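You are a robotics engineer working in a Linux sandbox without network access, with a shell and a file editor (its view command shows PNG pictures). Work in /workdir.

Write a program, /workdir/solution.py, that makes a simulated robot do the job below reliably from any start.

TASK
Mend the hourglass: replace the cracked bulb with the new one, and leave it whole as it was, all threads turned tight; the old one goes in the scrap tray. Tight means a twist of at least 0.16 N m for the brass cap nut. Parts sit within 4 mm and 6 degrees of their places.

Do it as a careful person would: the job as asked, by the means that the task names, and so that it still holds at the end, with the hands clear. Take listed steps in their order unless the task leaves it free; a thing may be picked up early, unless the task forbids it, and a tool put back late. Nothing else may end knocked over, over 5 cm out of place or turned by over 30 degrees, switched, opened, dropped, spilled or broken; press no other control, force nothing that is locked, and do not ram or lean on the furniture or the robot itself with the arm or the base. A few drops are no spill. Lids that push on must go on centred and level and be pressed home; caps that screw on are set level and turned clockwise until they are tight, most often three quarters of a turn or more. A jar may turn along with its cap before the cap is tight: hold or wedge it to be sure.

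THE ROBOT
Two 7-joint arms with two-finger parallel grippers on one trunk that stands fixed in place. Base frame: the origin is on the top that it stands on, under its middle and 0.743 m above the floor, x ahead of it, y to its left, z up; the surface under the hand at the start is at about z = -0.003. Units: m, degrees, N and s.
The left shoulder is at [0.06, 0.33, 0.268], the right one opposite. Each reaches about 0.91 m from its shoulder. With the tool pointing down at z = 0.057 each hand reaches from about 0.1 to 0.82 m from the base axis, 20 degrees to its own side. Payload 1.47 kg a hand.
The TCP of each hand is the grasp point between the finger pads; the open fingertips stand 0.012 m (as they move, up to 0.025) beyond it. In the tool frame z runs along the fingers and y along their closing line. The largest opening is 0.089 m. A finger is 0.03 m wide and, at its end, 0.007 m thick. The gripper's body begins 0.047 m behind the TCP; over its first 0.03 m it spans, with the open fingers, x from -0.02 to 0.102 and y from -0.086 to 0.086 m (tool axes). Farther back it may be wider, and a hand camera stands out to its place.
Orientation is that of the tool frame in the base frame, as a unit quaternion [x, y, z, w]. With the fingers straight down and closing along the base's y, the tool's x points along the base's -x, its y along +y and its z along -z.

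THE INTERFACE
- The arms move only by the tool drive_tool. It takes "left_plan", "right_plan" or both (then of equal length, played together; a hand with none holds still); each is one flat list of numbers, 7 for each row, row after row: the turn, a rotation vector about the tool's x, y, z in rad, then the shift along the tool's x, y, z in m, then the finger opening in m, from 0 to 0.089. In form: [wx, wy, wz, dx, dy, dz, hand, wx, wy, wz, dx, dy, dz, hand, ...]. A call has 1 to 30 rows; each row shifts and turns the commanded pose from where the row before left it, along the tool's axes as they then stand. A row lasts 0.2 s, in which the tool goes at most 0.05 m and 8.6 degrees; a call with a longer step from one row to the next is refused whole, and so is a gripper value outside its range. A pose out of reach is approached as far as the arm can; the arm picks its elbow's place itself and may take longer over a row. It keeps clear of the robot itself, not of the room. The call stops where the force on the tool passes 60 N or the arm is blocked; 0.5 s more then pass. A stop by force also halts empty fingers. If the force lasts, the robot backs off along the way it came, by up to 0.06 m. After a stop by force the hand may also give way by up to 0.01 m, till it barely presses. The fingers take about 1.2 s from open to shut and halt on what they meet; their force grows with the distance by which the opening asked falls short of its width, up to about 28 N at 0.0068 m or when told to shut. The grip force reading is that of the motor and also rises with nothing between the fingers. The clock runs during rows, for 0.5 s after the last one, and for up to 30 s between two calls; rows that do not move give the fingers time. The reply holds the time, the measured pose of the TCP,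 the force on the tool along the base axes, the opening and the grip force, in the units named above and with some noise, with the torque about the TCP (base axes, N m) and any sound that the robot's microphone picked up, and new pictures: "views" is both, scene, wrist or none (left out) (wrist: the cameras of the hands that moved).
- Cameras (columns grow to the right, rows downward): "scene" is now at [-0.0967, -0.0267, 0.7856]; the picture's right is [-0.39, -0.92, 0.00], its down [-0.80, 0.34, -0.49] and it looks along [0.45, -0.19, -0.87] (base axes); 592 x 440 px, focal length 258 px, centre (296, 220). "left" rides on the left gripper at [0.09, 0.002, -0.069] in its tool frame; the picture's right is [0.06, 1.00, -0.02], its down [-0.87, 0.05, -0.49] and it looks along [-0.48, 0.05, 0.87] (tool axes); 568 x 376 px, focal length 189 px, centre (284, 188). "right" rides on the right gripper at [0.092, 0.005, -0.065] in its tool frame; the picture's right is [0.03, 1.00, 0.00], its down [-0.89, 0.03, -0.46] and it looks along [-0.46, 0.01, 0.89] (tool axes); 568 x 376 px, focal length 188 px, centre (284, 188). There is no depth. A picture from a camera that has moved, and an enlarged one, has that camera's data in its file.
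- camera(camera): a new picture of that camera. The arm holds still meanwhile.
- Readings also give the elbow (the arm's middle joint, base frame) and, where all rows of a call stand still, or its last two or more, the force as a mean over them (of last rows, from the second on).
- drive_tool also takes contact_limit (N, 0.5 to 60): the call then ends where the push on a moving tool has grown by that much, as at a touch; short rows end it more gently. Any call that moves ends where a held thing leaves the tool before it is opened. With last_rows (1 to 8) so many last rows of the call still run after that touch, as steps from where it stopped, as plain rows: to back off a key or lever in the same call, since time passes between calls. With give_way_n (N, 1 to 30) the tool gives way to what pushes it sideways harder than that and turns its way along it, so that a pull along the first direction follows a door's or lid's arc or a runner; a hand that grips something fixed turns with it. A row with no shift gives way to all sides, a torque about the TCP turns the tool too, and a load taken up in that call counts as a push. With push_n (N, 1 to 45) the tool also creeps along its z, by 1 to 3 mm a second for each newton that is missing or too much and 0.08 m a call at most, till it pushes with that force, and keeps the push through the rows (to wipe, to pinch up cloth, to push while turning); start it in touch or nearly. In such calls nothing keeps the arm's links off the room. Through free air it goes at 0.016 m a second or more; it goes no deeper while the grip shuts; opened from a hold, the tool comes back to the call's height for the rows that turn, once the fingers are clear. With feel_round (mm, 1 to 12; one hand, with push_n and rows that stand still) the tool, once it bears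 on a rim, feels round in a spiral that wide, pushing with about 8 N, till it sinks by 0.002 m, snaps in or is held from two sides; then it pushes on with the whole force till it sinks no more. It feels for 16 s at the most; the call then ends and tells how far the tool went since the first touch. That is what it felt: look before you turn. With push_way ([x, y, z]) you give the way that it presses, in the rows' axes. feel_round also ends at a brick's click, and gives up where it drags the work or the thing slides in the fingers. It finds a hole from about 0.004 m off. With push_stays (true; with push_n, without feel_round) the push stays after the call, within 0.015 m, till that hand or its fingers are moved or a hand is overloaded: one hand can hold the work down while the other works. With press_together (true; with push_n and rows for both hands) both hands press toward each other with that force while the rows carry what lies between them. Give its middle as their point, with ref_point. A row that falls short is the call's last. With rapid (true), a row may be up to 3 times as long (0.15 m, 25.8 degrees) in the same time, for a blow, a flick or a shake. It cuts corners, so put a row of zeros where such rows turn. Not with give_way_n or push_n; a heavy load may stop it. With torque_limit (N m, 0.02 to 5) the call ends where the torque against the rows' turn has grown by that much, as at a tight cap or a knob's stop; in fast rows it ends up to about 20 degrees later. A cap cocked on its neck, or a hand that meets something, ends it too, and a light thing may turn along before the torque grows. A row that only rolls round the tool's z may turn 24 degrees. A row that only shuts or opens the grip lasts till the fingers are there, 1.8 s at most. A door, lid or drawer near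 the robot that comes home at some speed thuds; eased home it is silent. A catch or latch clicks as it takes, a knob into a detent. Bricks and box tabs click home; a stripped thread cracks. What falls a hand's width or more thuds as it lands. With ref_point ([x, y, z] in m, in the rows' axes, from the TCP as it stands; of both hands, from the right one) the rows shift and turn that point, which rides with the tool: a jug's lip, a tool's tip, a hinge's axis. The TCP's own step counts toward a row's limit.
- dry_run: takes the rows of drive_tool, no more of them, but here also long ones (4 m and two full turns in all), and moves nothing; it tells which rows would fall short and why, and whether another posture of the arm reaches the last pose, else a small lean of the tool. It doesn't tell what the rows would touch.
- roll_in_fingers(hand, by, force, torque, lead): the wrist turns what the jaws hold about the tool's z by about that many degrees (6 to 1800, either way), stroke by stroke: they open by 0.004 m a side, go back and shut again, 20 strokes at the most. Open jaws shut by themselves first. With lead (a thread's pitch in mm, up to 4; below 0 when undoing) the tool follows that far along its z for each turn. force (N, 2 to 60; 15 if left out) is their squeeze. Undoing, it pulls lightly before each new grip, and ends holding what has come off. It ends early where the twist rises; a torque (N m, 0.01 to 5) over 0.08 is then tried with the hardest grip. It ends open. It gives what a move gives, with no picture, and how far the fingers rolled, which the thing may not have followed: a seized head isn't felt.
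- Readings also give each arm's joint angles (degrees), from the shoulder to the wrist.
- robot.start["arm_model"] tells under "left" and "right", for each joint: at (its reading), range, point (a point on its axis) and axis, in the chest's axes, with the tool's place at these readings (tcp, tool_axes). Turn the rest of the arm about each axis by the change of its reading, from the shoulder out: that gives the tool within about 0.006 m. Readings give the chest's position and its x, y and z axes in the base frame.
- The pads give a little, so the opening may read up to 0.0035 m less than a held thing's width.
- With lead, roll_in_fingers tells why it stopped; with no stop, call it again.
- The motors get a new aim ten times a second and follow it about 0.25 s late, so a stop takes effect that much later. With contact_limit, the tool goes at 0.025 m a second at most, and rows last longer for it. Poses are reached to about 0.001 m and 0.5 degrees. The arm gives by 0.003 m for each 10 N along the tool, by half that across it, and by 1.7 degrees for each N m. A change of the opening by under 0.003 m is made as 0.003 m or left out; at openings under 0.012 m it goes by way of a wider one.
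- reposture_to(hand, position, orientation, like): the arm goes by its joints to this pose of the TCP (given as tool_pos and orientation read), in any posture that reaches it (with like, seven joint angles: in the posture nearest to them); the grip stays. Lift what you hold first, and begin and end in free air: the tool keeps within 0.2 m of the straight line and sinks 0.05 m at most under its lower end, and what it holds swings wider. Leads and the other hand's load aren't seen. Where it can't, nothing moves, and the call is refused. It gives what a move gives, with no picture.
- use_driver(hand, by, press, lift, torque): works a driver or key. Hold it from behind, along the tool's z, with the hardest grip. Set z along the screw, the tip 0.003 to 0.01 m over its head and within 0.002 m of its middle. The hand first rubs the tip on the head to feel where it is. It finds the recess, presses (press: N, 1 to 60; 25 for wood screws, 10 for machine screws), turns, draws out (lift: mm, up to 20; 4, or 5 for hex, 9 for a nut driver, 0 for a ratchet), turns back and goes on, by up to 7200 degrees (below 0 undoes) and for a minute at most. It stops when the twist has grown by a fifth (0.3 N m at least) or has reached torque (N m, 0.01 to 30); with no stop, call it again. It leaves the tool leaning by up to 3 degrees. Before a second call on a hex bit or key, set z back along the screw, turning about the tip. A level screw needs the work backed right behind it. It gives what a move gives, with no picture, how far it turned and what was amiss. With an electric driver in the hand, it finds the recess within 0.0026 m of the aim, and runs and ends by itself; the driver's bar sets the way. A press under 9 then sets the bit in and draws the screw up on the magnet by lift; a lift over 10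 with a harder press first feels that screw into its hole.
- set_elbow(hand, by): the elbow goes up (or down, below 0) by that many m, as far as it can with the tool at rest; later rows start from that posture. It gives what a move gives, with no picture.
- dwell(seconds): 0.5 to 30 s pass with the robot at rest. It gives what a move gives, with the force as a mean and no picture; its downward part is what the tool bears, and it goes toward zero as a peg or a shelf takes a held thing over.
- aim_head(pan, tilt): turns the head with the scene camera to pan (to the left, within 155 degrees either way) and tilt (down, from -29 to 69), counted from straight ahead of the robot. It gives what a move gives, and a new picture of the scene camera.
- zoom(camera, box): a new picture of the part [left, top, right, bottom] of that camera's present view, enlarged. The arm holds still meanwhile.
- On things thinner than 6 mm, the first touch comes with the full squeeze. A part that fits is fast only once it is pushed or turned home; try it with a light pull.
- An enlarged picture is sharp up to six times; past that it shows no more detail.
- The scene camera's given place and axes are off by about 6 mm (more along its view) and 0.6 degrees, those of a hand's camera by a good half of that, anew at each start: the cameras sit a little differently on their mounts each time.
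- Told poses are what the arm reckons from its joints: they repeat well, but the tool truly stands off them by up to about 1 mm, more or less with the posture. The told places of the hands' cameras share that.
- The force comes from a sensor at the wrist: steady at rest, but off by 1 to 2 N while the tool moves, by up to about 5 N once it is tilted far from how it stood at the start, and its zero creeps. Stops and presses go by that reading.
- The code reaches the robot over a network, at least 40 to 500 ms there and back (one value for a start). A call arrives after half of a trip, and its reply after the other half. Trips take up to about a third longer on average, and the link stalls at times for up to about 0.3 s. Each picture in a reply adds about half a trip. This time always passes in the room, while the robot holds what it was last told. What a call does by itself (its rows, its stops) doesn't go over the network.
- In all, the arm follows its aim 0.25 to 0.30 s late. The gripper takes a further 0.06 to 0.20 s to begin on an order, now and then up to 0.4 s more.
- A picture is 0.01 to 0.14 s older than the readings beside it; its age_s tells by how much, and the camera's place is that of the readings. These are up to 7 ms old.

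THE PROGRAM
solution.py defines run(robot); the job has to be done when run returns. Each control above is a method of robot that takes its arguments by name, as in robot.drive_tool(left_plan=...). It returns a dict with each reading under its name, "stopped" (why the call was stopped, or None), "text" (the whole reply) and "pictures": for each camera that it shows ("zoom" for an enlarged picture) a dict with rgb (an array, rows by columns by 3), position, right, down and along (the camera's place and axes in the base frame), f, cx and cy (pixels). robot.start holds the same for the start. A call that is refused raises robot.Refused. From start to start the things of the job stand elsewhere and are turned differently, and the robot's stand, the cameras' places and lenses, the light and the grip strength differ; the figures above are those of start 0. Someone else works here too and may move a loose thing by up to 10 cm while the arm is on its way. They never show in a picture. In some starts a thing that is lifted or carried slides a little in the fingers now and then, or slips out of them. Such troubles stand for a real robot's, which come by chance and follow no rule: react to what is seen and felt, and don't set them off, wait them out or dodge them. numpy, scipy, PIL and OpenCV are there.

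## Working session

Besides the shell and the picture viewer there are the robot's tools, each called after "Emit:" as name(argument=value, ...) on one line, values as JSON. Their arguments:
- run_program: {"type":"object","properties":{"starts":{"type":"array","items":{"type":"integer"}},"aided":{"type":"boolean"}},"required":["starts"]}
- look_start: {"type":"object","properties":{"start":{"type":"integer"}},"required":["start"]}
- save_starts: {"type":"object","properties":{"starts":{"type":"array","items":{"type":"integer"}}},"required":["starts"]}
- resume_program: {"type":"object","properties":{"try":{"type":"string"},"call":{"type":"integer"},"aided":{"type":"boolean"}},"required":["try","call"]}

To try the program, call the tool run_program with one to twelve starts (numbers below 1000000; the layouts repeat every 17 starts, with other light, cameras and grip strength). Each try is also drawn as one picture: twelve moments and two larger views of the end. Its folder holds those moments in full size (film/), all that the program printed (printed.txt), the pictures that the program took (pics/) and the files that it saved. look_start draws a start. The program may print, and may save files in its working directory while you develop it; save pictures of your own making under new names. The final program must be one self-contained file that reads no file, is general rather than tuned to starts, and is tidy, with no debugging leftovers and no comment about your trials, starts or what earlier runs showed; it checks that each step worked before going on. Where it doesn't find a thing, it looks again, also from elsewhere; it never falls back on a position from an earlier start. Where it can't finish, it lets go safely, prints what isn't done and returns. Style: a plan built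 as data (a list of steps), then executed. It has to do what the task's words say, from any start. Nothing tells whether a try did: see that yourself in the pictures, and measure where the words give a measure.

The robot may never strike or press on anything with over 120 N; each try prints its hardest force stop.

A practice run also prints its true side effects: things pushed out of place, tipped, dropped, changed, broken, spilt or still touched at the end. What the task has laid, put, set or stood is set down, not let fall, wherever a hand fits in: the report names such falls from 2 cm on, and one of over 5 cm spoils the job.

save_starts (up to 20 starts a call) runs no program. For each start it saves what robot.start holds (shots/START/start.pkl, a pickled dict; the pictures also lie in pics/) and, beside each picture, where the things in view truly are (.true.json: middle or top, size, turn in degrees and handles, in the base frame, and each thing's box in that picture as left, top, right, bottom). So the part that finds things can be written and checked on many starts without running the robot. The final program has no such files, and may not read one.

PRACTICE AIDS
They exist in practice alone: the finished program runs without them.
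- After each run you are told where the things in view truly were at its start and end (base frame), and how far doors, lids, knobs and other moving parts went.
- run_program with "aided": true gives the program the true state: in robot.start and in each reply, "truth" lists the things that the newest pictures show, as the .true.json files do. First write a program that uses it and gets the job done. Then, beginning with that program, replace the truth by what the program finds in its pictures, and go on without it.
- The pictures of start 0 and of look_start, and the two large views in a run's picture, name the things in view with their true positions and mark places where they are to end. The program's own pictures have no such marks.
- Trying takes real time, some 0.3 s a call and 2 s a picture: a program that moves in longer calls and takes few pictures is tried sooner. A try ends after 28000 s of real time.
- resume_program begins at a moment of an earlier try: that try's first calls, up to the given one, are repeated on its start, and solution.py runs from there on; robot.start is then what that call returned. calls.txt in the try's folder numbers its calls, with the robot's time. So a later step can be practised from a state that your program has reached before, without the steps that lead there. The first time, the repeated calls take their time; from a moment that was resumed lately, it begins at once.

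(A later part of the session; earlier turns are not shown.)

```bash
cd /workdir && cat dev/p1_geometry.py dev/p2_shapes.py dev/p4_things.py
```

```text
"""Mend the hourglass: take it apart, swap the cracked bulb for the new one and rebuild it.

One arm does the work and finds each part with its hand camera by fitting the part's outline;
the other arm holds the stand down while the nuts are tightened. Lengths are in metres and angles
in degrees. The plan is the list PLAN at the end of the file.
"""
from contextlib import suppress
from dataclasses import dataclass
from functools import cached_property
from itertools import product

import cv2
import numpy as np
from scipy.spatial.transform import Rotation

MM = 0.001
UP = np.array([0.0, 0.0, 1.0])


class Trouble(Exception):
    """A step did not work out."""


# ---------------------------------------------------------------- geometry

def wrap(angle, period=360.0):
    return (angle + period / 2) % period - period / 2


def heading(vector):
    return np.degrees(np.arctan2(vector[..., 1], vector[..., 0]))


def toward(angle):
    """Level unit vector(s) with the given heading(s)."""
    a = np.radians(angle)
    return np.stack([np.cos(a), np.sin(a), np.zeros_like(a)], -1)


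def apart(a, b):
    """Distance as seen from above."""
    return np.linalg.norm(np.asarray(a)[..., :2] - np.asarray(b)[..., :2], axis=-1)


def at_height(point, z):
    return np.array([point[0], point[1], z])


def turned(rotvec):
    return Rotation.from_rotvec(np.radians(rotvec)).as_matrix()


def turn_of(matrix):
    return np.degrees(Rotation.from_matrix(matrix).as_rotvec())


def tipped(yaw, tilt):
    """Axes of a thing whose top has sunk by an angle toward the heading yaw."""
    return turned(yaw * UP) @ turned([0, tilt, 0])


def downward(yaw, lean=0.0):
    """Tool axes with the fingers down and the camera's side toward the heading yaw, raised by lean."""
    return tipped(yaw, -lean) @ np.diag([1.0, -1.0, -1.0])


def grid(low, high, step, z):
    xs, ys = (np.arange(low[i], high[i] + step / 2, step) for i in (0, 1))
    return np.stack(np.meshgrid(xs, ys, [z], indexing='ij'), -1).reshape(-1, 3)


@dataclass
class Pose:
    """Where a thing is: the middle of its foot, its axes and its size against the nominal one."""
    origin: np.ndarray
    axes: np.ndarray
    scale: float = 1.0

    @property
    def yaw(self):
        return heading(self.axes[:, 0])

    @property
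    def tilt(self):
        return float(np.degrees(np.arccos(np.clip(self.axes[2, 2], -1, 1))))

    def point(self, local):
        return self.origin + self.scale * np.asarray(local) @ self.axes.T

    def shifted(self, local):
        return Pose(self.point(local), self.axes, self.scale)

    def carrying(self, local):
        return Pose(self.point(local.origin), self.axes @ local.axes, local.scale)

    def seen_from(self, frame):
        return Pose((self.origin - frame.origin) @ frame.axes, frame.axes.T @ self.axes, self.scale)

    def upright(self, height):
        return Pose(at_height(self.origin, height), turned(self.yaw * UP), self.scale)


# ---------------------------------------------------------------- shapes
# An outline is an array of edge bits. A bit is seen as an edge where one of its two faces is
# turned to the camera and the other away; a crease is also seen where both are turned to it.

POINT, TANGENT, FACE_A, FACE_B, CREASE = slice(0, 3), slice(3, 6), slice(6, 9), slice(9, 12), 12


def lathe(profile, count, creases=(), sides=()):
    """Outline of a round thing from its (radius, height) profile in mm, foot first.

    Each inner corner of the profile makes a ring of bits. Each number in sides is a place along
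    the profile (1.5 is halfway from corner 1 to corner 2) that gets bits for the flanks.
    """
    profile = np.array(profile, float) * MM
    angles = np.arange(count) * 360 / count
    out, around = toward(angles), toward(angles + 90)
    slants = np.diff(profile, axis=0)
    slants /= np.linalg.norm(slants, axis=1, keepdims=True)

    def facing(i, shift=0.0):
        return slants[i, 1] * toward(angles + shift) - slants[i, 0] * UP

    bits = [np.column_stack([r * out + z * UP, around, facing(i - 1), facing(i),
                             np.full(count, i in creases)])
            for i, (r, z) in enumerate(profile[1:-1], 1)]
    for side in sides:
        i = int(side)
        r, z = profile[i] + side % 1 * (profile[i + 1] - profile[i])
        bits.append(np.column_stack([r * out + z * UP, slants[i, 0] * out + slants[i, 1] * UP,
                                     facing(i, -180 / count), facing(i, 180 / count), np.zeros(count)]))
    return np.vstack(bits)


def wires(corners, count):
    """Outline of the straight edges through the corners (mm), seen from any side."""
    corners = np.array(corners, float) * MM
    shares = np.linspace(0.1, 0.9, count)
    return np.array([[*(a + share * (b - a)), *(b - a) / np.linalg.norm(b - a), *UP, *-UP, 1]
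                     for a, b in zip(corners, corners[1:]) for share in shares])


def oblong(length, width, height, count):
    signs = [(1, 1), (-1, 1), (-1, -1), (1, -1), (1, 1)]
    return wires([(x * length / 2, y * width / 2, height) for x, y in signs], count)


def copies(outline, places):
    return np.vstack([outline + np.pad(place, (0, 10)) for place in np.atleast_2d(places)])


POSTS = 0.052 * toward(np.array([0.0, 120.0, 240.0]))
STAND_RADIUS = 0.068
BASE_TOP, SOCKET_FLOOR, PLATE_SEAT, STUD_TOP = 0.027, 0.021, 0.159, 0.1775
PLATE_HEIGHT, KNOB_TOP, COLLAR_SEAT = 0.012, 0.032, 0.1265
PITCH = 0.9 * MM
THREAD = 4.5 * MM                      # a nut keeps to its thread at least this far over its seat

NUT = lathe([(0, 0), (3.2, 0), (9.8, 0), (9.8, 10.3), (6, 14.5), (3, 16), (0, 16.5)], 40,
            creases=[1, 2, 3], sides=[2.3, 2.7])
COLLAR = lathe([(9, 0), (18, 0), (18, 11), (8.7, 11), (8.7, 0)], 40, creases=[2, 3])
PLUG = lathe([(0, 126.5), (8, 126.5), (8, 132.5), (6.8, 134.3), (0, 134.3)], 30, creases=[3])
GLASS = lathe([(0, 0), (16.5, 0), (16.5, 9), (22.5, 14), (25.7, 25), (25.2, 37), (19, 49), (3, 66), (19.5, 82),
               (25.2, 94), (26, 109), (24.3, 119), (17, 126.5)], 24, sides=np.arange(1.25, 12, 0.5))
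SAND = lathe([(24.4, 20), (24.4, 33), (0, 33)], 30, creases=[1])
RIM = lathe([(0, 0), (68, 0), (68, 10), (66.3, 12), (0, 12)], 72, creases=[2, 3])
KNOB = lathe([(8, 18), (12, 22), (12, 29), (9.5, 32), (0, 32)], 24)
HOLE = lathe([(9, 12), (4.9, 12), (3.6, 11), (3.6, 0)], 20, creases=[1, 2])
BASE = lathe([(0, 0), (68, 0), (68, 25), (66, 27)], 60, creases=[2])
SOCKET = lathe([(30, 26.5), (17.5, 26.5), (17.5, 21)], 30, creases=[1])
STUD = lathe([(3, 171), (3, 175.5), (1.85, 177.4), (0, 177.4)], 16, creases=[2], sides=[0.5])
LEDGE = lathe([(4, 155), (6.9, 157), (6.9, 159), (0, 159)], 24, creases=[2])
PILLAR = lathe([(5.3, 40), (5.3, 140)], 16, sides=[0.1, 0.2, 0.3, 0.7, 0.8, 0.9])


def fingertip(opening):
    """How far the fingertips stand beyond the TCP."""
    return float(np.interp(opening, [0.03, 0.04, 0.055, 0.07, 0.089], [0.0246, 0.024, 0.022, 0.0187, 0.0123]))


def finger_blocks(opening):
    """Corners of boxes, in the tool's frame, that enclose the fingers."""
    tip, inner = fingertip(opening), opening / 2
    spans = [((-0.017, 0.017), (inner - 0.001, inner + 0.009), (tip - 0.04, tip + 0.001)),
             ((-0.012, 0.012), (inner + 0.002, inner + 0.017), (tip - 0.05, tip - 0.008)),
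             ((-0.017, 0.017), (inner + 0.000, inner + 0.032), (tip - 0.085, tip - 0.042))]
    return [np.array([(x, side * y, z) for x in xs for y in ys for z in zs])
            for xs, ys, zs in spans for side in (-1, 1)]


# ---------------------------------------------------------------- things
# The room that a thing takes up is a set of upright cylinders: x, y, radius, bottom, top.
# A colour is a pair of bounds on the tint (see View.tint).

WOOD = (-0.15, -0.06, -0.9), (0.16, 0.06, 0.6)
WHITE = (0.2, -0.1, 0.1), (1.0, 0.35, 1.5)
STEEL = (0.4, -0.1, -0.8), (1.3, 0.35, 0.35)
GREEN = (0.25, -0.5, -1.6), (1.5, 0.1, 0.0)
TEAL = (0.7, -0.7, -1.3), (2.0, 0.0, 0.0)
PINK = (0.08, 0.04, -0.3), (0.8, 0.5, 0.7)
MILKY = (0.35, -0.2, 0.15), (1.1, 0.2, 1.2)
BRASS = (-3.0, -1.2, -2.5), (-0.35, -0.03, 0.3)
CORK = (-0.8, -0.25, -0.4), (-0.1, 0.25, 0.4)

WORK_AREA = (0.08, -0.6), (0.5, 0.65)
BACK_AREA = (0.44, -0.8), (0.74, 0.8)
MAST = np.array([(0.0, 0.0, 0.03, 0.0, 1.0), (0.0, 0.0, 0.06, -0.02, 0.05)])


def placed(bulk, origins, yaws):
    """A set of cylinders, stood at each of the origins with that heading."""
    yaws = np.asarray(yaws, float)[..., None]
    centres = np.asarray(origins)[..., None, :] + bulk[:, :1] * toward(yaws) + bulk[:, 1:2] * toward(yaws + 90)
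    return np.concatenate([centres[..., :2], bulk[:, 2:] + centres[..., 2:] * [0, 1, 1]], -1)


def drum(radius, top, bottom=0.0, at=(0.0, 0.0)):
    return np.array([(at[0], at[1], radius, bottom, top)])


def ball(point, radius):
    return drum(radius, point[2] + radius, point[2] - radius, point)


def gap(bodies, obstacles):
    """For each set of cylinders, the smallest gap to the obstacles."""
    a, b = bodies[..., None, :], obstacles
    level = apart(a, b) - a[..., 2] - b[:, 2]
    return np.maximum(level, np.maximum(a[..., 3] - b[:, 4], b[:, 3] - a[..., 4])).min((-1, -2))


def ring(radius, height, count=8):
    return radius * toward(np.arange(count) * 360 / count) + height * UP


@dataclass(eq=False)
class Thing:
    name: str
    outline: np.ndarray                # what is looked for from afar
    bulk: np.ndarray                   # the room that the hand leaves it
    detail: np.ndarray = None          # what is fitted from close by
    core: np.ndarray = None            # the room that it truly takes, where that is less
    turns: tuple = (0,)                # headings to try when looking for it
    sizes: tuple = (1.0,)              # sizes to try, till its size is known
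    tilts: tuple = (0,)                # how it may come to rest after a fall
    colours: tuple = ()                # pairs of a colour and the points that show it
    area: tuple = WORK_AREA            # where it may be
    step: float = 3 * MM               # spacing of the places to try
    sure: float = 0.15                 # the least match that counts as found
    width: float = 0.0                 # what the fingers close on
    grip: float = 0.0                  # height of the fingertips over its foot when they hold it
    seat: np.ndarray = None            # its place in the stand
    mounted: bool = False
    lost: bool = False                 # whether it may have left its noted pose
    rise: float = 0.0                  # how far a nut is screwed up from its seat
    pose: Pose = None

    @property
    def height(self):
        return self.bulk[:, 4].max()

    @property
    def extent(self):
        """How far it reaches from its middle."""
        return max(self.height / 2, self.bulk[0, 2])

    @property
    def span(self):
        return self.width * self.pose.scale

    @property
    def askew(self):
        return self.pose.tilt > 8

    @property
    def middle(self):
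        return self.pose.point(self.height / 2 * UP)

    @property
    def top(self):
        return at_height(self.middle, self.body(self.pose)[:, 4].max())

    @property
    def bottom(self):
        return at_height(self.middle, self.pose.point(self.outline[:, POINT])[:, 2].min())

    @property
    def grasp(self):
        """Where the TCP is when the fingers hold it from above."""
        pinch = self.pose.point((self.grip + 0.01) * UP)
        return at_height(pinch, max(pinch[2] - 0.01 * self.pose.scale, self.bottom[2] + 2 * MM) + fingertip(self.span))

    def body(self, pose, exact=False):
        """The room that it takes up in a pose."""
        if pose.tilt > 30:
            return np.vstack([ball(pose.point(share * self.height * UP), self.bulk[0, 2]) for share in (0.2, 0.5, 0.8)])
        bulk = self.core if exact and self.core is not None else self.bulk
        return placed(bulk * pose.scale, pose.origin, pose.yaw)

    def resting(self, axes):
        """Its pose with these axes when it rests on the origin, with its middle right above."""
        pose = Pose(np.zeros(3), axes, self.pose.scale).shifted(-self.height / 2 * UP)
        return Pose(pose.origin - pose.point(self.outline[:, POINT])[:, 2].min() * UP, axes, pose.scale)


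def make_leaflet():
    face = [(0, -205, 259), (-94, -205, 0), (-94, 205, 0), (0, 205, 259), (0, -205, 259)]
    paper = np.array([(0.094 * (up - 1), y, 0.259 * up)
                      for up in (0.1, 0.35, 0.6, 0.85) for y in np.linspace(-0.18, 0.18, 6)])
    bulk = [drum(0.028, top, at=(x, y)) for y in np.linspace(-0.19, 0.19, 11)
            for x, top in ((-0.072, 0.12), (-0.035, 0.21), (0.0, 0.265), (0.06, 0.16))]
    return Thing('leaflet', wires(face, 14), np.vstack(bulk), turns=range(-32, 33, 4), sizes=(0.95, 1, 1.05, 1.1),
                 colours=[(WHITE, paper)], area=BACK_AREA, step=0.012, sure=0.25)


def make_plant():
    pot = lathe([(0, 0), (40, 0), (48, 90), (0, 90)], 24, creases=[2], sides=[1.3, 1.7])
    return Thing('plant', pot, drum(0.125, 0.3), colours=[(TEAL, np.vstack([ring(0.025, 0.02), ring(0.03, 0.06)]))],
                 area=BACK_AREA, step=0.012, sure=0.06)


def make_tray():
    bulk = np.vstack([drum(0.078, 0.035, at=(x, 0)) for x in (-0.04, 0.04)])
    core = np.vstack([*(drum(0.025, 4 * MM, at=place) for place in grid((-0.07, -0.035), (0.07, 0.035), 0.035, 0)),
                      *(drum(5 * MM, 0.033, at=place) for place in oblong(178, 114, 32, 10))])
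    return Thing('scrap tray', oblong(178, 114, 32, 8), bulk, core=core, turns=range(0, 180, 8), sizes=(0.95, 1.05),
                 colours=[(STEEL, grid((-0.06, -0.03), (0.06, 0.03), 0.06, 0.025))], step=0.012, sure=0.25)


def make_cork_rest():
    core = np.vstack([drum(0.02, 0.016, at=place) for place in around(np.zeros(3), 0.021, 0.021)])
    return Thing('cork rest', oblong(80, 80, 16, 6), drum(0.055, 0.018), core=core, turns=range(0, 90, 10),
                 sizes=(0.95, 1.05), colours=[(CORK, ring(0.03, 0.016)), (WOOD, ring(0.075, 0.0))], step=0.006,
                 sure=0.12)


def make_stand():
    core = np.vstack([drum(STAND_RADIUS, BASE_TOP), *(drum(6 * MM, STUD_TOP, at=post) for post in POSTS)])
    return Thing('stand', np.vstack([BASE, copies(RIM, PLATE_SEAT * UP)]), drum(STAND_RADIUS, STUD_TOP), core=core,
                 sizes=(0.94, 1, 1.06), colours=[(GREEN, ring(0.055, 0.02, 12)), (WOOD, ring(0.1, 0.0))],
                 step=0.006, sure=0.06)


def make_bulb(name, cracked):
    sand, upper = ring(0.014, 0.022, 6), ring(0.014, 0.105, 6)
    colours = [(MILKY, sand), (MILKY, upper)] if cracked else [(PINK, sand), (WOOD, ring(0.06, 0.0))]
    return Thing(name, np.vstack([GLASS, PLUG, SAND]), drum(0.027, 0.135), PLUG, sizes=(0.96, 1.04),
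                 tilts=(0, 12, 75, 90, 108), colours=colours, step=0.006, sure=0.07, width=0.051, grip=0.097,
                 seat=SOCKET_FLOOR * UP, mounted=cracked)


def make_collar():
    return Thing('cork collar', COLLAR, drum(0.018, 0.011), COLLAR, tilts=(0, 22), width=0.036, grip=0.0025,
                 seat=(SOCKET_FLOOR + COLLAR_SEAT) * UP, mounted=True)


def make_plate():
    core = np.vstack([drum(STAND_RADIUS, PLATE_HEIGHT), drum(0.012, KNOB_TOP)])
    return Thing('top plate', np.vstack([RIM, KNOB]), drum(STAND_RADIUS, KNOB_TOP),
                 np.vstack([RIM, KNOB, copies(HOLE, POSTS)]), core, tilts=(0, 12), step=0.006, width=0.024,
                 grip=PLATE_HEIGHT + 0.003, seat=PLATE_SEAT * UP, mounted=True)


def make_nut(name, post):
    return Thing(name, NUT, drum(0.01, 0.0165), NUT, tilts=(0, 90, 137, 180), colours=[(BRASS, ring(0.004, 0.008, 4))],
                 sure=0.1, width=0.0196, grip=0.002, seat=post + (PLATE_SEAT + PLATE_HEIGHT) * UP, mounted=True)
```

```bash
cd /workdir && cat dev/p3_vision.py dev/p5_arm.py
```

```text
# ---------------------------------------------------------------- vision

class View:
    """A picture with its camera. A hand camera's view also knows its tool and mounting error."""

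    def __init__(self, picture, tool=None, opening=0.0, mount_error=np.zeros(6)):
        self.rgb = np.asarray(picture['rgb'])
        self.tone = np.log(self.rgb.astype(np.float32) + 25)
        self.focal = picture['f']
        self.centre = np.array([picture['cx'], picture['cy']]) - 0.5
        self.told_origin = np.array(picture['position'], float)
        told = np.column_stack([picture['right'], picture['down'], picture['along']])
        self.told_axes = turned(turn_of(told))
        self.tool = tool
        self.correct(mount_error)
        self.clear = np.zeros(self.rgb.shape[:2], np.uint8)
        self.clear[2:-2, 2:-2] = 1
        if tool is not None:
            for block in finger_blocks(opening):
                self.hide(tool.point(block))
        self.tensors = {}

    def correct(self, error):
        """Apply a mounting error: a shift along the tool's axes, a turn about the camera's."""
        self.error = np.array(error)
        self.origin = self.told_origin + (self.tool.axes @ self.error[:3] if self.tool else 0)
        self.axes = self.told_axes @ turned(self.error[3:])

    def hide(self, corners):
        """Leave out what lies behind the convex body with these corners."""
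        pixels = np.clip(self.project(corners), -20000, 20000).astype(np.int32)
        cv2.fillConvexPoly(self.clear, cv2.convexHull(pixels), 0)

    def project(self, points):
        local = (points - self.origin) @ self.axes
        return self.centre + self.focal * local[..., :2] / np.maximum(local[..., 2:], 1e-4)

    def pixel_size(self, point):
        return max((point - self.origin) @ self.axes[:, 2], 0.02) / self.focal

    def read(self, image, pixels):
        """Values of an image at the pixels, and which of the pixels are in clear view."""
        rows = np.clip(pixels[..., 1] + 0.5, 0, image.shape[0] - 1).astype(np.intp)
        columns = np.clip(pixels[..., 0] + 0.5, 0, image.shape[1] - 1).astype(np.intp)
        return image[rows, columns], self.clear[rows, columns] > 0

    @cached_property
    def tint(self):
        """How much cooler, rosier and lighter than the table's wood each pixel is."""
        red, green, blue = np.log(cv2.medianBlur(self.rgb, 5) + 4.0).transpose(2, 0, 1)
        tint = np.dstack([blue - red, (red + blue) / 2 - green, (red + green + blue) / 3])
        wood, clear = self.read(tint, self.project(grid((0.15, -0.3), (0.42, 0.5), 0.01, 0.0)))
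        return tint - np.median(wood[clear] if clear.any() else wood, axis=0)

    def shows(self, colour, points):
        """Which of the points have a tint within these bounds, and which are in clear view."""
        tint, clear = self.read(self.tint, self.project(points))
        return ((tint > colour[0]) & (tint < colour[1])).all(-1) & clear, clear

    def tensor(self, blur):
        """Products (xx, xy, yy) of the colour gradient, in units of the picture's grain."""
        blur = float(np.clip(round(blur * 2) / 2, 1.0, 5.0))
        if blur not in self.tensors:
            smooth = cv2.GaussianBlur(self.tone, (0, 0), blur)
            gx, gy = (cv2.Scharr(smooth, -1, 1 - i, i) * (blur / 32) for i in (0, 1))
            products = np.dstack([(gx * gx).sum(2), (gx * gy).sum(2), (gy * gy).sum(2)])
            grain = np.percentile(products[..., 0] + products[..., 2], 35)
            self.tensors[blur] = products / (6 * grain + 0.02 ** 2)
        return self.tensors[blur]


def edge_power(tensor, normals):
    """Squared gradient across an edge with these normals, and how like that edge it is (0 to 1)."""
    nx, ny = normals[..., 0], normals[..., 1]
    across = np.maximum(tensor[..., 0] * nx * nx + 2 * tensor[..., 1] * nx * ny
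                        + tensor[..., 2] * ny * ny, 0)
    along = np.maximum(tensor[..., 0] + tensor[..., 2] - across, 0)
    return across, across / (across + 10 * along + 1)


def trace(view, outline, pose, shifts=0.0):
    """Pixels and picture normals of an outline's bits, and which of them make an edge there."""
    points = pose.point(outline[:, POINT]) + shifts
    sight = view.origin - points
    first, second = (np.einsum('...ij,ij->...i', sight, outline[:, face] @ pose.axes.T) > 0
                     for face in (FACE_A, FACE_B))
    pixels = view.project(points)
    along = view.project(points + 1e-4 * outline[:, TANGENT] @ pose.axes.T) - pixels
    along /= np.linalg.norm(along, axis=-1, keepdims=True) + 1e-12
    shown = (first != second) | (first & (outline[:, CREASE] > 0))
    return pixels, along[..., ::-1] * [1, -1], shown


def edge_scores(views, outline, pose, origins, step):
    """For each origin, the share of the outline that the views show as edges."""
    found, seen, wanted = np.zeros((3, len(origins)))
    for view in views:
        tensor = view.tensor(0.5 * step / view.pixel_size(origins.mean(0) + outline[:, 2].mean() * UP))
        for part in np.array_split(np.arange(len(origins)), len(origins) * len(outline) // 200000 + 1):
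            pixels, normals, shown = trace(view, outline, pose, (origins[part] - pose.origin)[:, None])
            values, clear = view.read(tensor, pixels)
            found[part] += (edge_power(values, normals)[1] * (shown & clear)).sum(1)
            seen[part] += (shown & clear).sum(1)
            wanted[part] += shown.sum(1)
    return found / np.maximum(seen, 0.5 * wanted + 1e-9)


def colour_shares(views, colour, points):
    """For each row of points, the share of them that the views show in that colour."""
    matching, clear = np.sum([view.shows(colour, points) for view in views], axis=(0, -1))
    return matching / np.maximum(clear, 0.5 * len(views) * points.shape[-2])


def around(point, reach, step):
    return grid(point[:2] - reach, point[:2] + reach, step, point[2])


def search(views, outline, pose, origins, step, turns=(0.0,), sizes=(1.0,), colours=()):
    """The pose, at one of the origins, in which an outline matches best, and how well.

    Colours are pairs of a colour and the points of the thing that should show it.
    """
    best, best_score = pose, 0.0
    for turn, size in product(turns, sizes):
        trial = Pose(pose.origin, turned(turn * UP) @ pose.axes, size * pose.scale)
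        shares = np.ones(len(origins))
        for colour, points in colours:
            shares *= colour_shares(views, colour, trial.point(points) + (origins - pose.origin)[:, None])
        if not shares.any():
            continue
        likely = np.flatnonzero(shares > 0.3 * shares.max())
        scores = shares[likely] * edge_scores(views, outline, trial, origins[likely], step)
        if scores.max() > best_score:
            best, best_score = Pose(origins[likely[scores.argmax()]], trial.axes, trial.scale), scores.max()
    return best, best_score


def nearest_edges(view, outline, pose, spread):
    """The shown bits of an outline, each with the picture's edge near it, its normal and a weight."""
    pixels, normals, shown = trace(view, outline, pose)
    shown &= view.read(view.clear, pixels)[1]
    pixels, normals = pixels[shown], normals[shown]
    if not shown.any():
        return outline[shown, POINT], pixels, normals, np.zeros(0)
    offsets = np.arange(-np.ceil(2.5 * spread) - 1, np.ceil(2.5 * spread) + 1.5)
    lines = (pixels[:, None] + offsets[:, None] * normals[:, None]).astype(np.float32)
    tensor = cv2.remap(view.tensor(max(1.0, spread / 4)), lines[..., 0], lines[..., 1], cv2.INTER_LINEAR)
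    across, likeness = edge_power(tensor, normals[:, None])
    before, here, after = np.sqrt([across[:, :-2], across[:, 1:-1], across[:, 2:]])
    likeness = likeness[:, 1:-1] * ((here > before) & (here >= after))
    merit = likeness * here ** 0.3 * np.exp(-0.5 * (offsets[1:-1] / spread) ** 2)
    pick = np.arange(len(pixels)), merit.argmax(1)
    bend = np.minimum(before[pick] - 2 * here[pick] + after[pick], -1e-6)
    offset = offsets[1:-1][pick[1]] + np.clip(0.5 * (before[pick] - after[pick]) / bend, -0.5, 0.5)
    return outline[shown, POINT], pixels + offset[:, None] * normals, normals, likeness[pick]


def fit(views, outline, pose, xy=3 * MM, z=0.0, tilt=0.0, yaw=0.0, scale=0.0, mount=(0.0,) * 6,
        spread=1.2 * MM):
    """Pull an outline onto the edges in the views. Each keyword says how uncertain that is.

    Gives the pose and the share of the outline that lies on edges. With a mount uncertainty the
    views' common mounting error is fitted too.
    """
    freedom = np.array([xy, xy, z, tilt, tilt, yaw, scale, *mount])
    free = np.flatnonzero(freedom)
    first_error = views[0].error

    def posed(steps):
        change = np.zeros(len(freedom))
        change[free] = steps * freedom[free]
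        if any(mount):
            for view in views:
                view.correct(first_error + change[7:])
        return Pose(pose.origin + change[:3], turned(change[3:6]) @ pose.axes, pose.scale + change[6])

    def misses(steps):
        trial = posed(steps)
        return np.concatenate([((view.project(trial.point(bits)) - edges) * normals).sum(1) / width
                               for view, width, (bits, edges, normals, _) in zip(views, widths, matches)])

    sizes = np.array([view.pixel_size(pose.point(outline[:, POINT].mean(0))) for view in views])
    steps = np.zeros(len(free))
    for tolerance in np.geomspace(spread, 0.35 * MM, 8):
        widths = np.maximum(tolerance / sizes, 1.0)
        matches = [nearest_edges(view, outline, posed(steps), w) for view, w in zip(views, widths)]
        quality = np.concatenate([match[3] for match in matches])
        miss = misses(steps)
        slopes = np.column_stack([(misses(steps + 0.01 * e) - miss) / 0.01 for e in np.eye(len(free))])
        for _ in range(4):
            weights = quality / (1 + miss ** 2) ** 2
            move = -np.linalg.solve(slopes.T * weights @ slopes + np.eye(len(free)),
                                    slopes.T @ (weights * miss) + steps)
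            steps, miss = steps + move, miss + slopes @ move
    result = posed(steps)
    wanted = sum(trace(view, outline, result)[2].sum() for view in views)
    return result, float((quality * (np.abs(miss) < 1.5)).sum() / max(len(miss), 0.5 * wanted, 1))


# ---------------------------------------------------------------- arms
# A hand that points down is placed by its TCP and its twist: the heading of its camera's side,
# counted from the line that runs from the shoulder through the TCP.

ROW_SHIFT, ROW_TURN, ROW_ROLL, ROWS_IN_A_CALL = 0.04, 8.0, 23.9, 30
CARE = 2.5                             # how many times slower the hand goes across with a load
TWISTS = np.arange(-152.0, 153.0, 8.0)
CLEARANCE = 0.015
CEILING, LEANING_HEIGHT = 0.43, 0.27
LOOKOUT = np.array([0.0, -31.0, 0.0, 113.0, 0.0, 98.0, 0.0])


class Link:
    """The robot, with its latest readings."""

    def __init__(self, robot):
        self.robot = robot
        self.readings = dict(robot.start)

    def call(self, control, **arguments):
        plain = {name: np.asarray(value).tolist() for name, value in arguments.items()}
        try:
            reply = getattr(self.robot, control)(**plain)
        except self.robot.Refused as refusal:
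            raise Trouble(f'the robot refused {control} ({refusal})') from refusal
        self.readings.update(reply)
        return reply

    def scene_view(self):
        return View(self.call('aim_head', pan=0, tilt=62)['pictures']['scene'])


class Chain:
    """The joints and links of an arm."""

    def __init__(self, model, chest):
        self.rest = np.array(model['at'])
        self.low, self.high = np.transpose(model['range']) + [[8], [-8]]
        self.pivots = np.array(model['point']) + chest
        self.spindles = np.array(model['axis']) / np.linalg.norm(model['axis'], axis=1, keepdims=True)
        self.tool = Pose(np.array(model['tcp']) + chest, turned(turn_of(np.transpose(model['tool_axes']))))

    def forward(self, joints):
        """The tool's pose, and a point on each joint's axis and its direction."""
        link, pivots, spindles = Pose(np.zeros(3), np.eye(3)), [], []
        turns = turned(self.spindles * (joints - self.rest)[:, None])
        for pivot, spindle, turn in zip(self.pivots, self.spindles, turns):
            pivots.append(link.point(pivot))
            spindles.append(link.axes @ spindle)
            link = link.carrying(Pose(pivot - turn @ pivot, turn))
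        return link.carrying(self.tool), np.array(pivots), np.array(spindles)

    def solve(self, goal, joints):
        """Joint angles near the given ones that bring the tool to a pose, or None."""
        for _ in range(60):
            tool, pivots, spindles = self.forward(joints)
            miss = np.concatenate([goal.origin - tool.origin, 0.2 * np.radians(turn_of(goal.axes @ tool.axes.T))])
            if np.linalg.norm(miss) < MM:
                return joints
            slopes = np.hstack([np.cross(spindles, tool.origin - pivots), 0.2 * spindles])
            move = np.degrees(slopes @ np.linalg.solve(slopes.T @ slopes + 1e-3 * np.eye(6), miss))
            joints = np.clip(joints + move * min(1, 20 / np.abs(move).max()), self.low, self.high)
        return None

    def body(self, joints):
        """The room that the arm takes up, from its foot to its fingers."""
        tool, (_, shoulder, upper, elbow, wrist, _, flange), spindles = self.forward(joints)
        bulge = shoulder + 0.06 * spindles[1]
        hand = [((0, 0, 0), 0.022), ((0, 0, -0.06), 0.04), ((0.08, 0, -0.08), 0.035), ((0, 0, -0.13), 0.05)]
        return np.vstack([drum(0.068, shoulder[2] + 0.05, -0.02, shoulder), drum(0.1, 0.02, -0.02, shoulder),
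                          *(ball(point, 0.055) for point in np.linspace(bulge, upper, 4)), ball(elbow, 0.09),
                          *(ball(point, 0.07) for point in np.linspace(elbow, wrist, 5)[1:]), ball(flange, 0.05),
                          *(ball(tool.point(point), radius) for point, radius in hand)])


class Arm:
    def __init__(self, link, side):
        self.link, self.side = link, side
        self.chain = Chain(link.readings['arm_model'][side], link.readings['chest position'])
        self.shoulder = self.chain.pivots[1]
        self.aim = self.tool           # the commanded pose, from which the next rows start
        self.opening = 0.088
        self.mount_error = np.zeros(6)
        self.first_view = self.view()
        self.rest = LOOKOUT            # its posture while the other arm works
        self.load = None               # the thing in the fingers
        self.held = None               # its pose in the tool's frame

    # ---- where it is

    def reading(self, name):
        return np.array(self.link.readings[f'{self.side}_{name}'], float)

    @property
    def position(self):
        return self.reading('tool_pos')

    @property
    def tool(self):
        return Pose(self.position, Rotation.from_quat(self.reading('orientation')).as_matrix())

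    @property
    def twist(self):
        return self.twist_for(self.position, self.tool.yaw)

    @property
    def body(self):
        return self.chain.body(self.reading('joint angles'))

    def azimuth(self, point):
        return heading(point - self.shoulder)

    def twist_for(self, point, yaw):
        return wrap(yaw - self.azimuth(point))

    def pose_for(self, point, twist, lean=0.0):
        return Pose(point, downward(self.azimuth(point) + twist, lean))

    def natural_joints(self, point, twist):
        """Rough joint angles for a place and twist, with the elbow over the line to the hand."""
        sign = self.chain.spindles[0, 2]
        return np.array([sign * self.azimuth(point), 0, 0, 120, 0, 60, -sign * twist])

    def reach(self, height):
        """How far from the shoulder the TCP gets at this height, pointing down."""
        return 0.076 + np.sqrt(0.63 ** 2 - (height + 0.247 - self.shoulder[2]) ** 2)

    def hand_bulk(self, lean):
        """The room that the hand and its load take up, counted from the TCP."""
        half = (self.load.width if self.load else self.opening) / 2
        pairs = [(0.009, half + 0.005, 0.008, 0.02, -0.025), (-0.009, half + 0.005, 0.008, 0.02, -0.025),
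                 (0, half + 0.014, 0.022, 0.05, 0.012), (0, 0.035, 0.032, 0.11, 0.047)]
        bulk = np.vstack([*(drum(*size, (x, side * y)) for x, y, *size in pairs for side in (-1, 1)),
                          *(drum(0.046, z + 0.04, z) for z in np.arange(0.06, 0.29, 0.04)),
                          drum(0.036, 0.115, 0.047, (0.078, 0))])
        centres = np.column_stack([bulk[:, :2], bulk[:, 3:].mean(1)])
        bulk += (centres @ tipped(0, -lean).T - centres)[:, [0, 1, 1, 2, 2]]
        if self.load:
            return np.vstack([bulk, self.load.body(Pose(np.zeros(3), downward(0, lean)).carrying(self.held))])
        return bulk

    def room(self, points, twists, obstacles, lean=0.0):
        """The gap between the hand and the obstacles at these places and twists."""
        return gap(placed(self.hand_bulk(lean), points, self.azimuth(points) + twists), obstacles)

    # ---- seeing

    def view(self, points=None, margin=0.0):
        """A picture from the hand's camera, enlarged around the points if there are any."""
        if points is None:
            picture = self.link.call('camera', camera=self.side)['pictures'][self.side]
        else:
            camera = self.first_view
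            camera.correct(self.mount_error)
            points = camera.tool.point((points - self.position) @ self.tool.axes)
            size = np.array(camera.clear.shape[::-1])
            pixels = np.clip(camera.project(points), 0, size)
            span = np.ptp(pixels, axis=0) + 2.4 * margin / camera.pixel_size(points.mean(0))
            half = size / 2 * np.clip((span / size).max(), 1 / 6, 1)
            middle = np.clip((pixels.min(0) + pixels.max(0)) / 2, half, size - half)
            box = np.round([*middle - half, *middle + half]).astype(int)
            picture = self.link.call('zoom', camera=self.side, box=box)['pictures']['zoom']
        return View(picture, self.tool, float(self.reading('width')), self.mount_error)

    # ---- moving

    def row(self, turn=(0, 0, 0), shift=(0, 0, 0)):
        return np.round([*np.radians(turn), *shift, self.opening], 7)

    def rows_through(self, poses):
        steps = [pose.seen_from(before) for before, pose in zip([self.aim, *poses], poses)]
        return [self.row(turn_of(step.axes), step.origin) for step in steps]

    def play(self, rows, **options):
        """Run the rows; gives why the robot stopped short, or None."""
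        for first in range(0, len(rows), ROWS_IN_A_CALL):
            part = rows[first:first + ROWS_IN_A_CALL]
            stopped = self.link.call('drive_tool', **{f'{self.side}_plan': np.ravel(part)}, **options)['stopped']
            for row in part:
                self.aim = self.tool if stopped else self.aim.carrying(Pose(row[3:6], turned(np.degrees(row[:3]))))
            self.track_load()
            if stopped:
                return stopped
        return None

    def move(self, poses):
        """Go through the poses, in free air."""
        for _ in range(2):
            stopped = self.play(self.rows_through(poses))
            miss = poses[-1].seen_from(self.tool)
            distance, angle = np.linalg.norm(miss.origin), np.linalg.norm(turn_of(miss.axes))
            if distance > 2 * MM or angle > 0.8:
                self.aim = self.tool
            if stopped or distance > 0.03 or angle > 10:
                break
            if distance < 6 * MM:
                return
            poses = self.line(poses[-1])
        raise Trouble(f'the {self.side} arm fell short ({stopped or "out of reach"})')

    def line(self, goal, step=ROW_SHIFT):
        """Poses on the straight way to a pose."""
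        way = goal.seen_from(self.aim)
        turn = turn_of(way.axes)
        count = int(max(np.linalg.norm(way.origin) / step, np.linalg.norm(turn) / ROW_TURN)) + 1
        return [self.aim.carrying(Pose(share * way.origin, turned(share * turn)))
                for share in np.arange(1, count + 1) / count]

    def rise(self, height):
        if self.position[2] < height - 5 * MM:
            self.follow([(at_height(self.position, height), self.twist)])

    def backed_off(self, height):
        """The aim, moved to a height: along the fingers where they slant a little, else plumb."""
        way = self.aim.axes[:, 2] if 150 < self.aim.tilt < 172 else UP
        return Pose(self.aim.origin + (height - self.aim.origin[2]) * way / way[2], self.aim.axes)

    def unlean(self):
        """Lift a leaning hand clear, and point its fingers down again."""
        if self.aim.tilt < 176:
            self.move(self.line(self.backed_off(max(LEANING_HEIGHT, self.position[2])), ROW_SHIFT / 2))
            self.move(self.line(Pose(self.aim.origin, downward(heading(self.aim.axes[:, 1]) + 90))))

    def settle(self, goal):
        """Take out what is left between the tool and a pose close by."""
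        for _ in range(3):
            if np.linalg.norm((goal.origin - self.position) * [1, 1, 0.6]) > 0.7 * MM:
                self.aim = Pose(0.3 * self.aim.origin + 0.7 * self.position, self.aim.axes)
                self.move(self.line(goal))

    def creep(self, height, limit, step):
        """Go up or down to a height, or till something is met; tells whether it was."""
        for attempt in range(5):
            start = self.position
            if not self.play(self.rows_through(self.line(self.backed_off(height), step)), contact_limit=limit):
                return False
            if attempt and abs(self.position[2] - start[2]) < 1.5 * MM:
                break
        return True

    def roll(self, by, rise=0.0, rate=ROW_ROLL):
        """Rows that raise the twist by an angle while the tool rises."""
        count = max(int(np.ceil(abs(by) / rate)), 1)
        return [self.row((0, 0, -by / count), (0, 0, -rise / count))] * count

    def course(self, stops):
        """Places and twists, one for each row, that swing about the shoulder through the stops."""
        polar = [(self.azimuth(point), apart(point, self.shoulder), point[2], twist) for point, twist in stops]
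        steps = polar[:1]
        for start, end in zip(np.array(polar), np.array(polar[1:])):
            swing, out, rise, twist = end - start
            across = np.hypot(np.radians(swing) * max(start[1], end[1]), out)
            length = np.hypot(across * (CARE if self.load else 1), rise)
            count = int(np.ceil(max(length / ROW_SHIFT, abs(swing) / ROW_TURN, abs(twist) / 360)))
            rest = swing + twist - np.clip(swing + twist, -ROW_TURN * count, ROW_TURN * count)
            arrived = end - [0, 0, 0, rest]
            steps += [*np.linspace(start, arrived, count + 1)[1:],
                      *np.linspace(arrived, end, int(np.ceil(abs(rest) / ROW_ROLL)) + 1)[1:]]
        azimuths, radii, heights, twists = np.transpose(steps[1:] or steps)
        radii = np.minimum(radii, self.reach(heights))
        return at_height(self.shoulder, 0) + radii[:, None] * toward(azimuths) + heights[:, None] * UP, twists

    def follow(self, stops):
        start = self.aim.origin, self.twist_for(self.aim.origin, self.aim.yaw)
        self.move([self.pose_for(*step) for step in zip(*self.course([start, *stops]))])

    def travel(self, goal, twist, obstacles):
        """Rise as far as needed to clear the obstacles, go across and come down to the goal."""
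        start, first = self.aim.origin, self.twist_for(self.aim.origin, self.aim.yaw)
        ends = np.array([at_height(start, CEILING), at_height(goal, CEILING)])
        needed = min(CLEARANCE, self.room(ends, np.array([first, twist]), obstacles).min() - MM)
        lowest = max(min(start[2], CEILING), goal[2])
        middle = (start + goal) / 2
        turning_places = [None, start, goal, middle, middle + [0.1, 0, 0], self.shoulder + [0.38, 0, 0]]
        best, best_room = None, 0.0
        for height, via in product(np.arange(lowest, max(lowest, CEILING) + 0.01, 0.012), turning_places):
            detour = [] if via is None else [(via, first), (via, twist)]
            across = [(at_height(point, height), roll) for point, roll in [(start, first), *detour, (goal, twist)]]
            room = self.room(*self.course(across), obstacles).min()
            if room > best_room:
                best, best_room = across, room
            if best and best_room >= needed:
                break
        if not best:
            raise Trouble('there is no clear way for the hand')
        self.follow([*best, (goal, twist)])

    def reposture(self, joints):
        tool = self.chain.forward(joints)[0]
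        stopped = self.link.call('reposture_to', hand=self.side, position=tool.origin, like=joints,
                                 orientation=Rotation.from_matrix(tool.axes).as_quat())['stopped']
        self.aim = self.tool
        if stopped:
            raise Trouble(f'the {self.side} arm fell short ({stopped})')

    def straighten(self, obstacles):
        """Where the elbow has wandered off to one side, bring it back over the line to the hand."""
        for _ in range(3):
            joints = self.reading('joint angles')
            if abs(joints[2]) < (55 if self.load else 25):
                return
            self.rise(0.25 - self.hand_bulk(0)[:, 3].min())
            upright = self.natural_joints(self.position, self.twist)
            joints = self.chain.solve(self.aim, joints + min(1, 70 / abs(joints[2])) * (upright - joints))
            if joints is not None and self.room_on_way(joints, obstacles) > CLEARANCE:
                with suppress(Trouble):
                    self.reposture(joints)

    def room_on_way(self, joints, obstacles):
        """The gap between the arm and the obstacles on its way to these joint angles."""
        way = np.linspace(self.reading('joint angles'), joints, 9)[1:]
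        return gap(np.array([self.chain.body(step)[3:] for step in way]), obstacles).min()

    def can_follow(self, poses):
        reply = self.link.call('dry_run', **{f'{self.side}_plan': np.ravel(self.rows_through(poses))})
        return 'fall short' not in reply['text']

    # ---- holding

    def fingers(self, opening):
        """Rows that bring the fingers to an opening."""
        self.opening = opening
        return [self.row()] * 2

    def pinches(self, thing):
        return abs(self.reading('width') - thing.span) < 2.5 * MM + 0.04 * thing.width

    def close_on(self, thing):
        self.play(self.fingers(0.0))
        if not self.pinches(thing):
            thing.lost = not thing.mounted
            raise Trouble(f'the fingers missed the {thing.name}')

    def carry(self, thing):
        self.load, self.held, thing.mounted = thing, thing.pose.seen_from(self.tool), False
        self.held.origin[1] -= self.held.point(thing.grip * UP)[1]

    def track_load(self):
        thing = self.load
        if thing:
            thing.pose = self.tool.carrying(self.held)
            if self.reading('width') < 0.6 * thing.width:
                self.load, thing.lost = None, True
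                raise Trouble(f'the {thing.name} slipped out of the fingers')

    def let_go(self):
        self.load = None
        if self.opening == 0.0:
            self.play(self.fingers(min(float(self.reading('width')) + 0.013, 0.088)))
```

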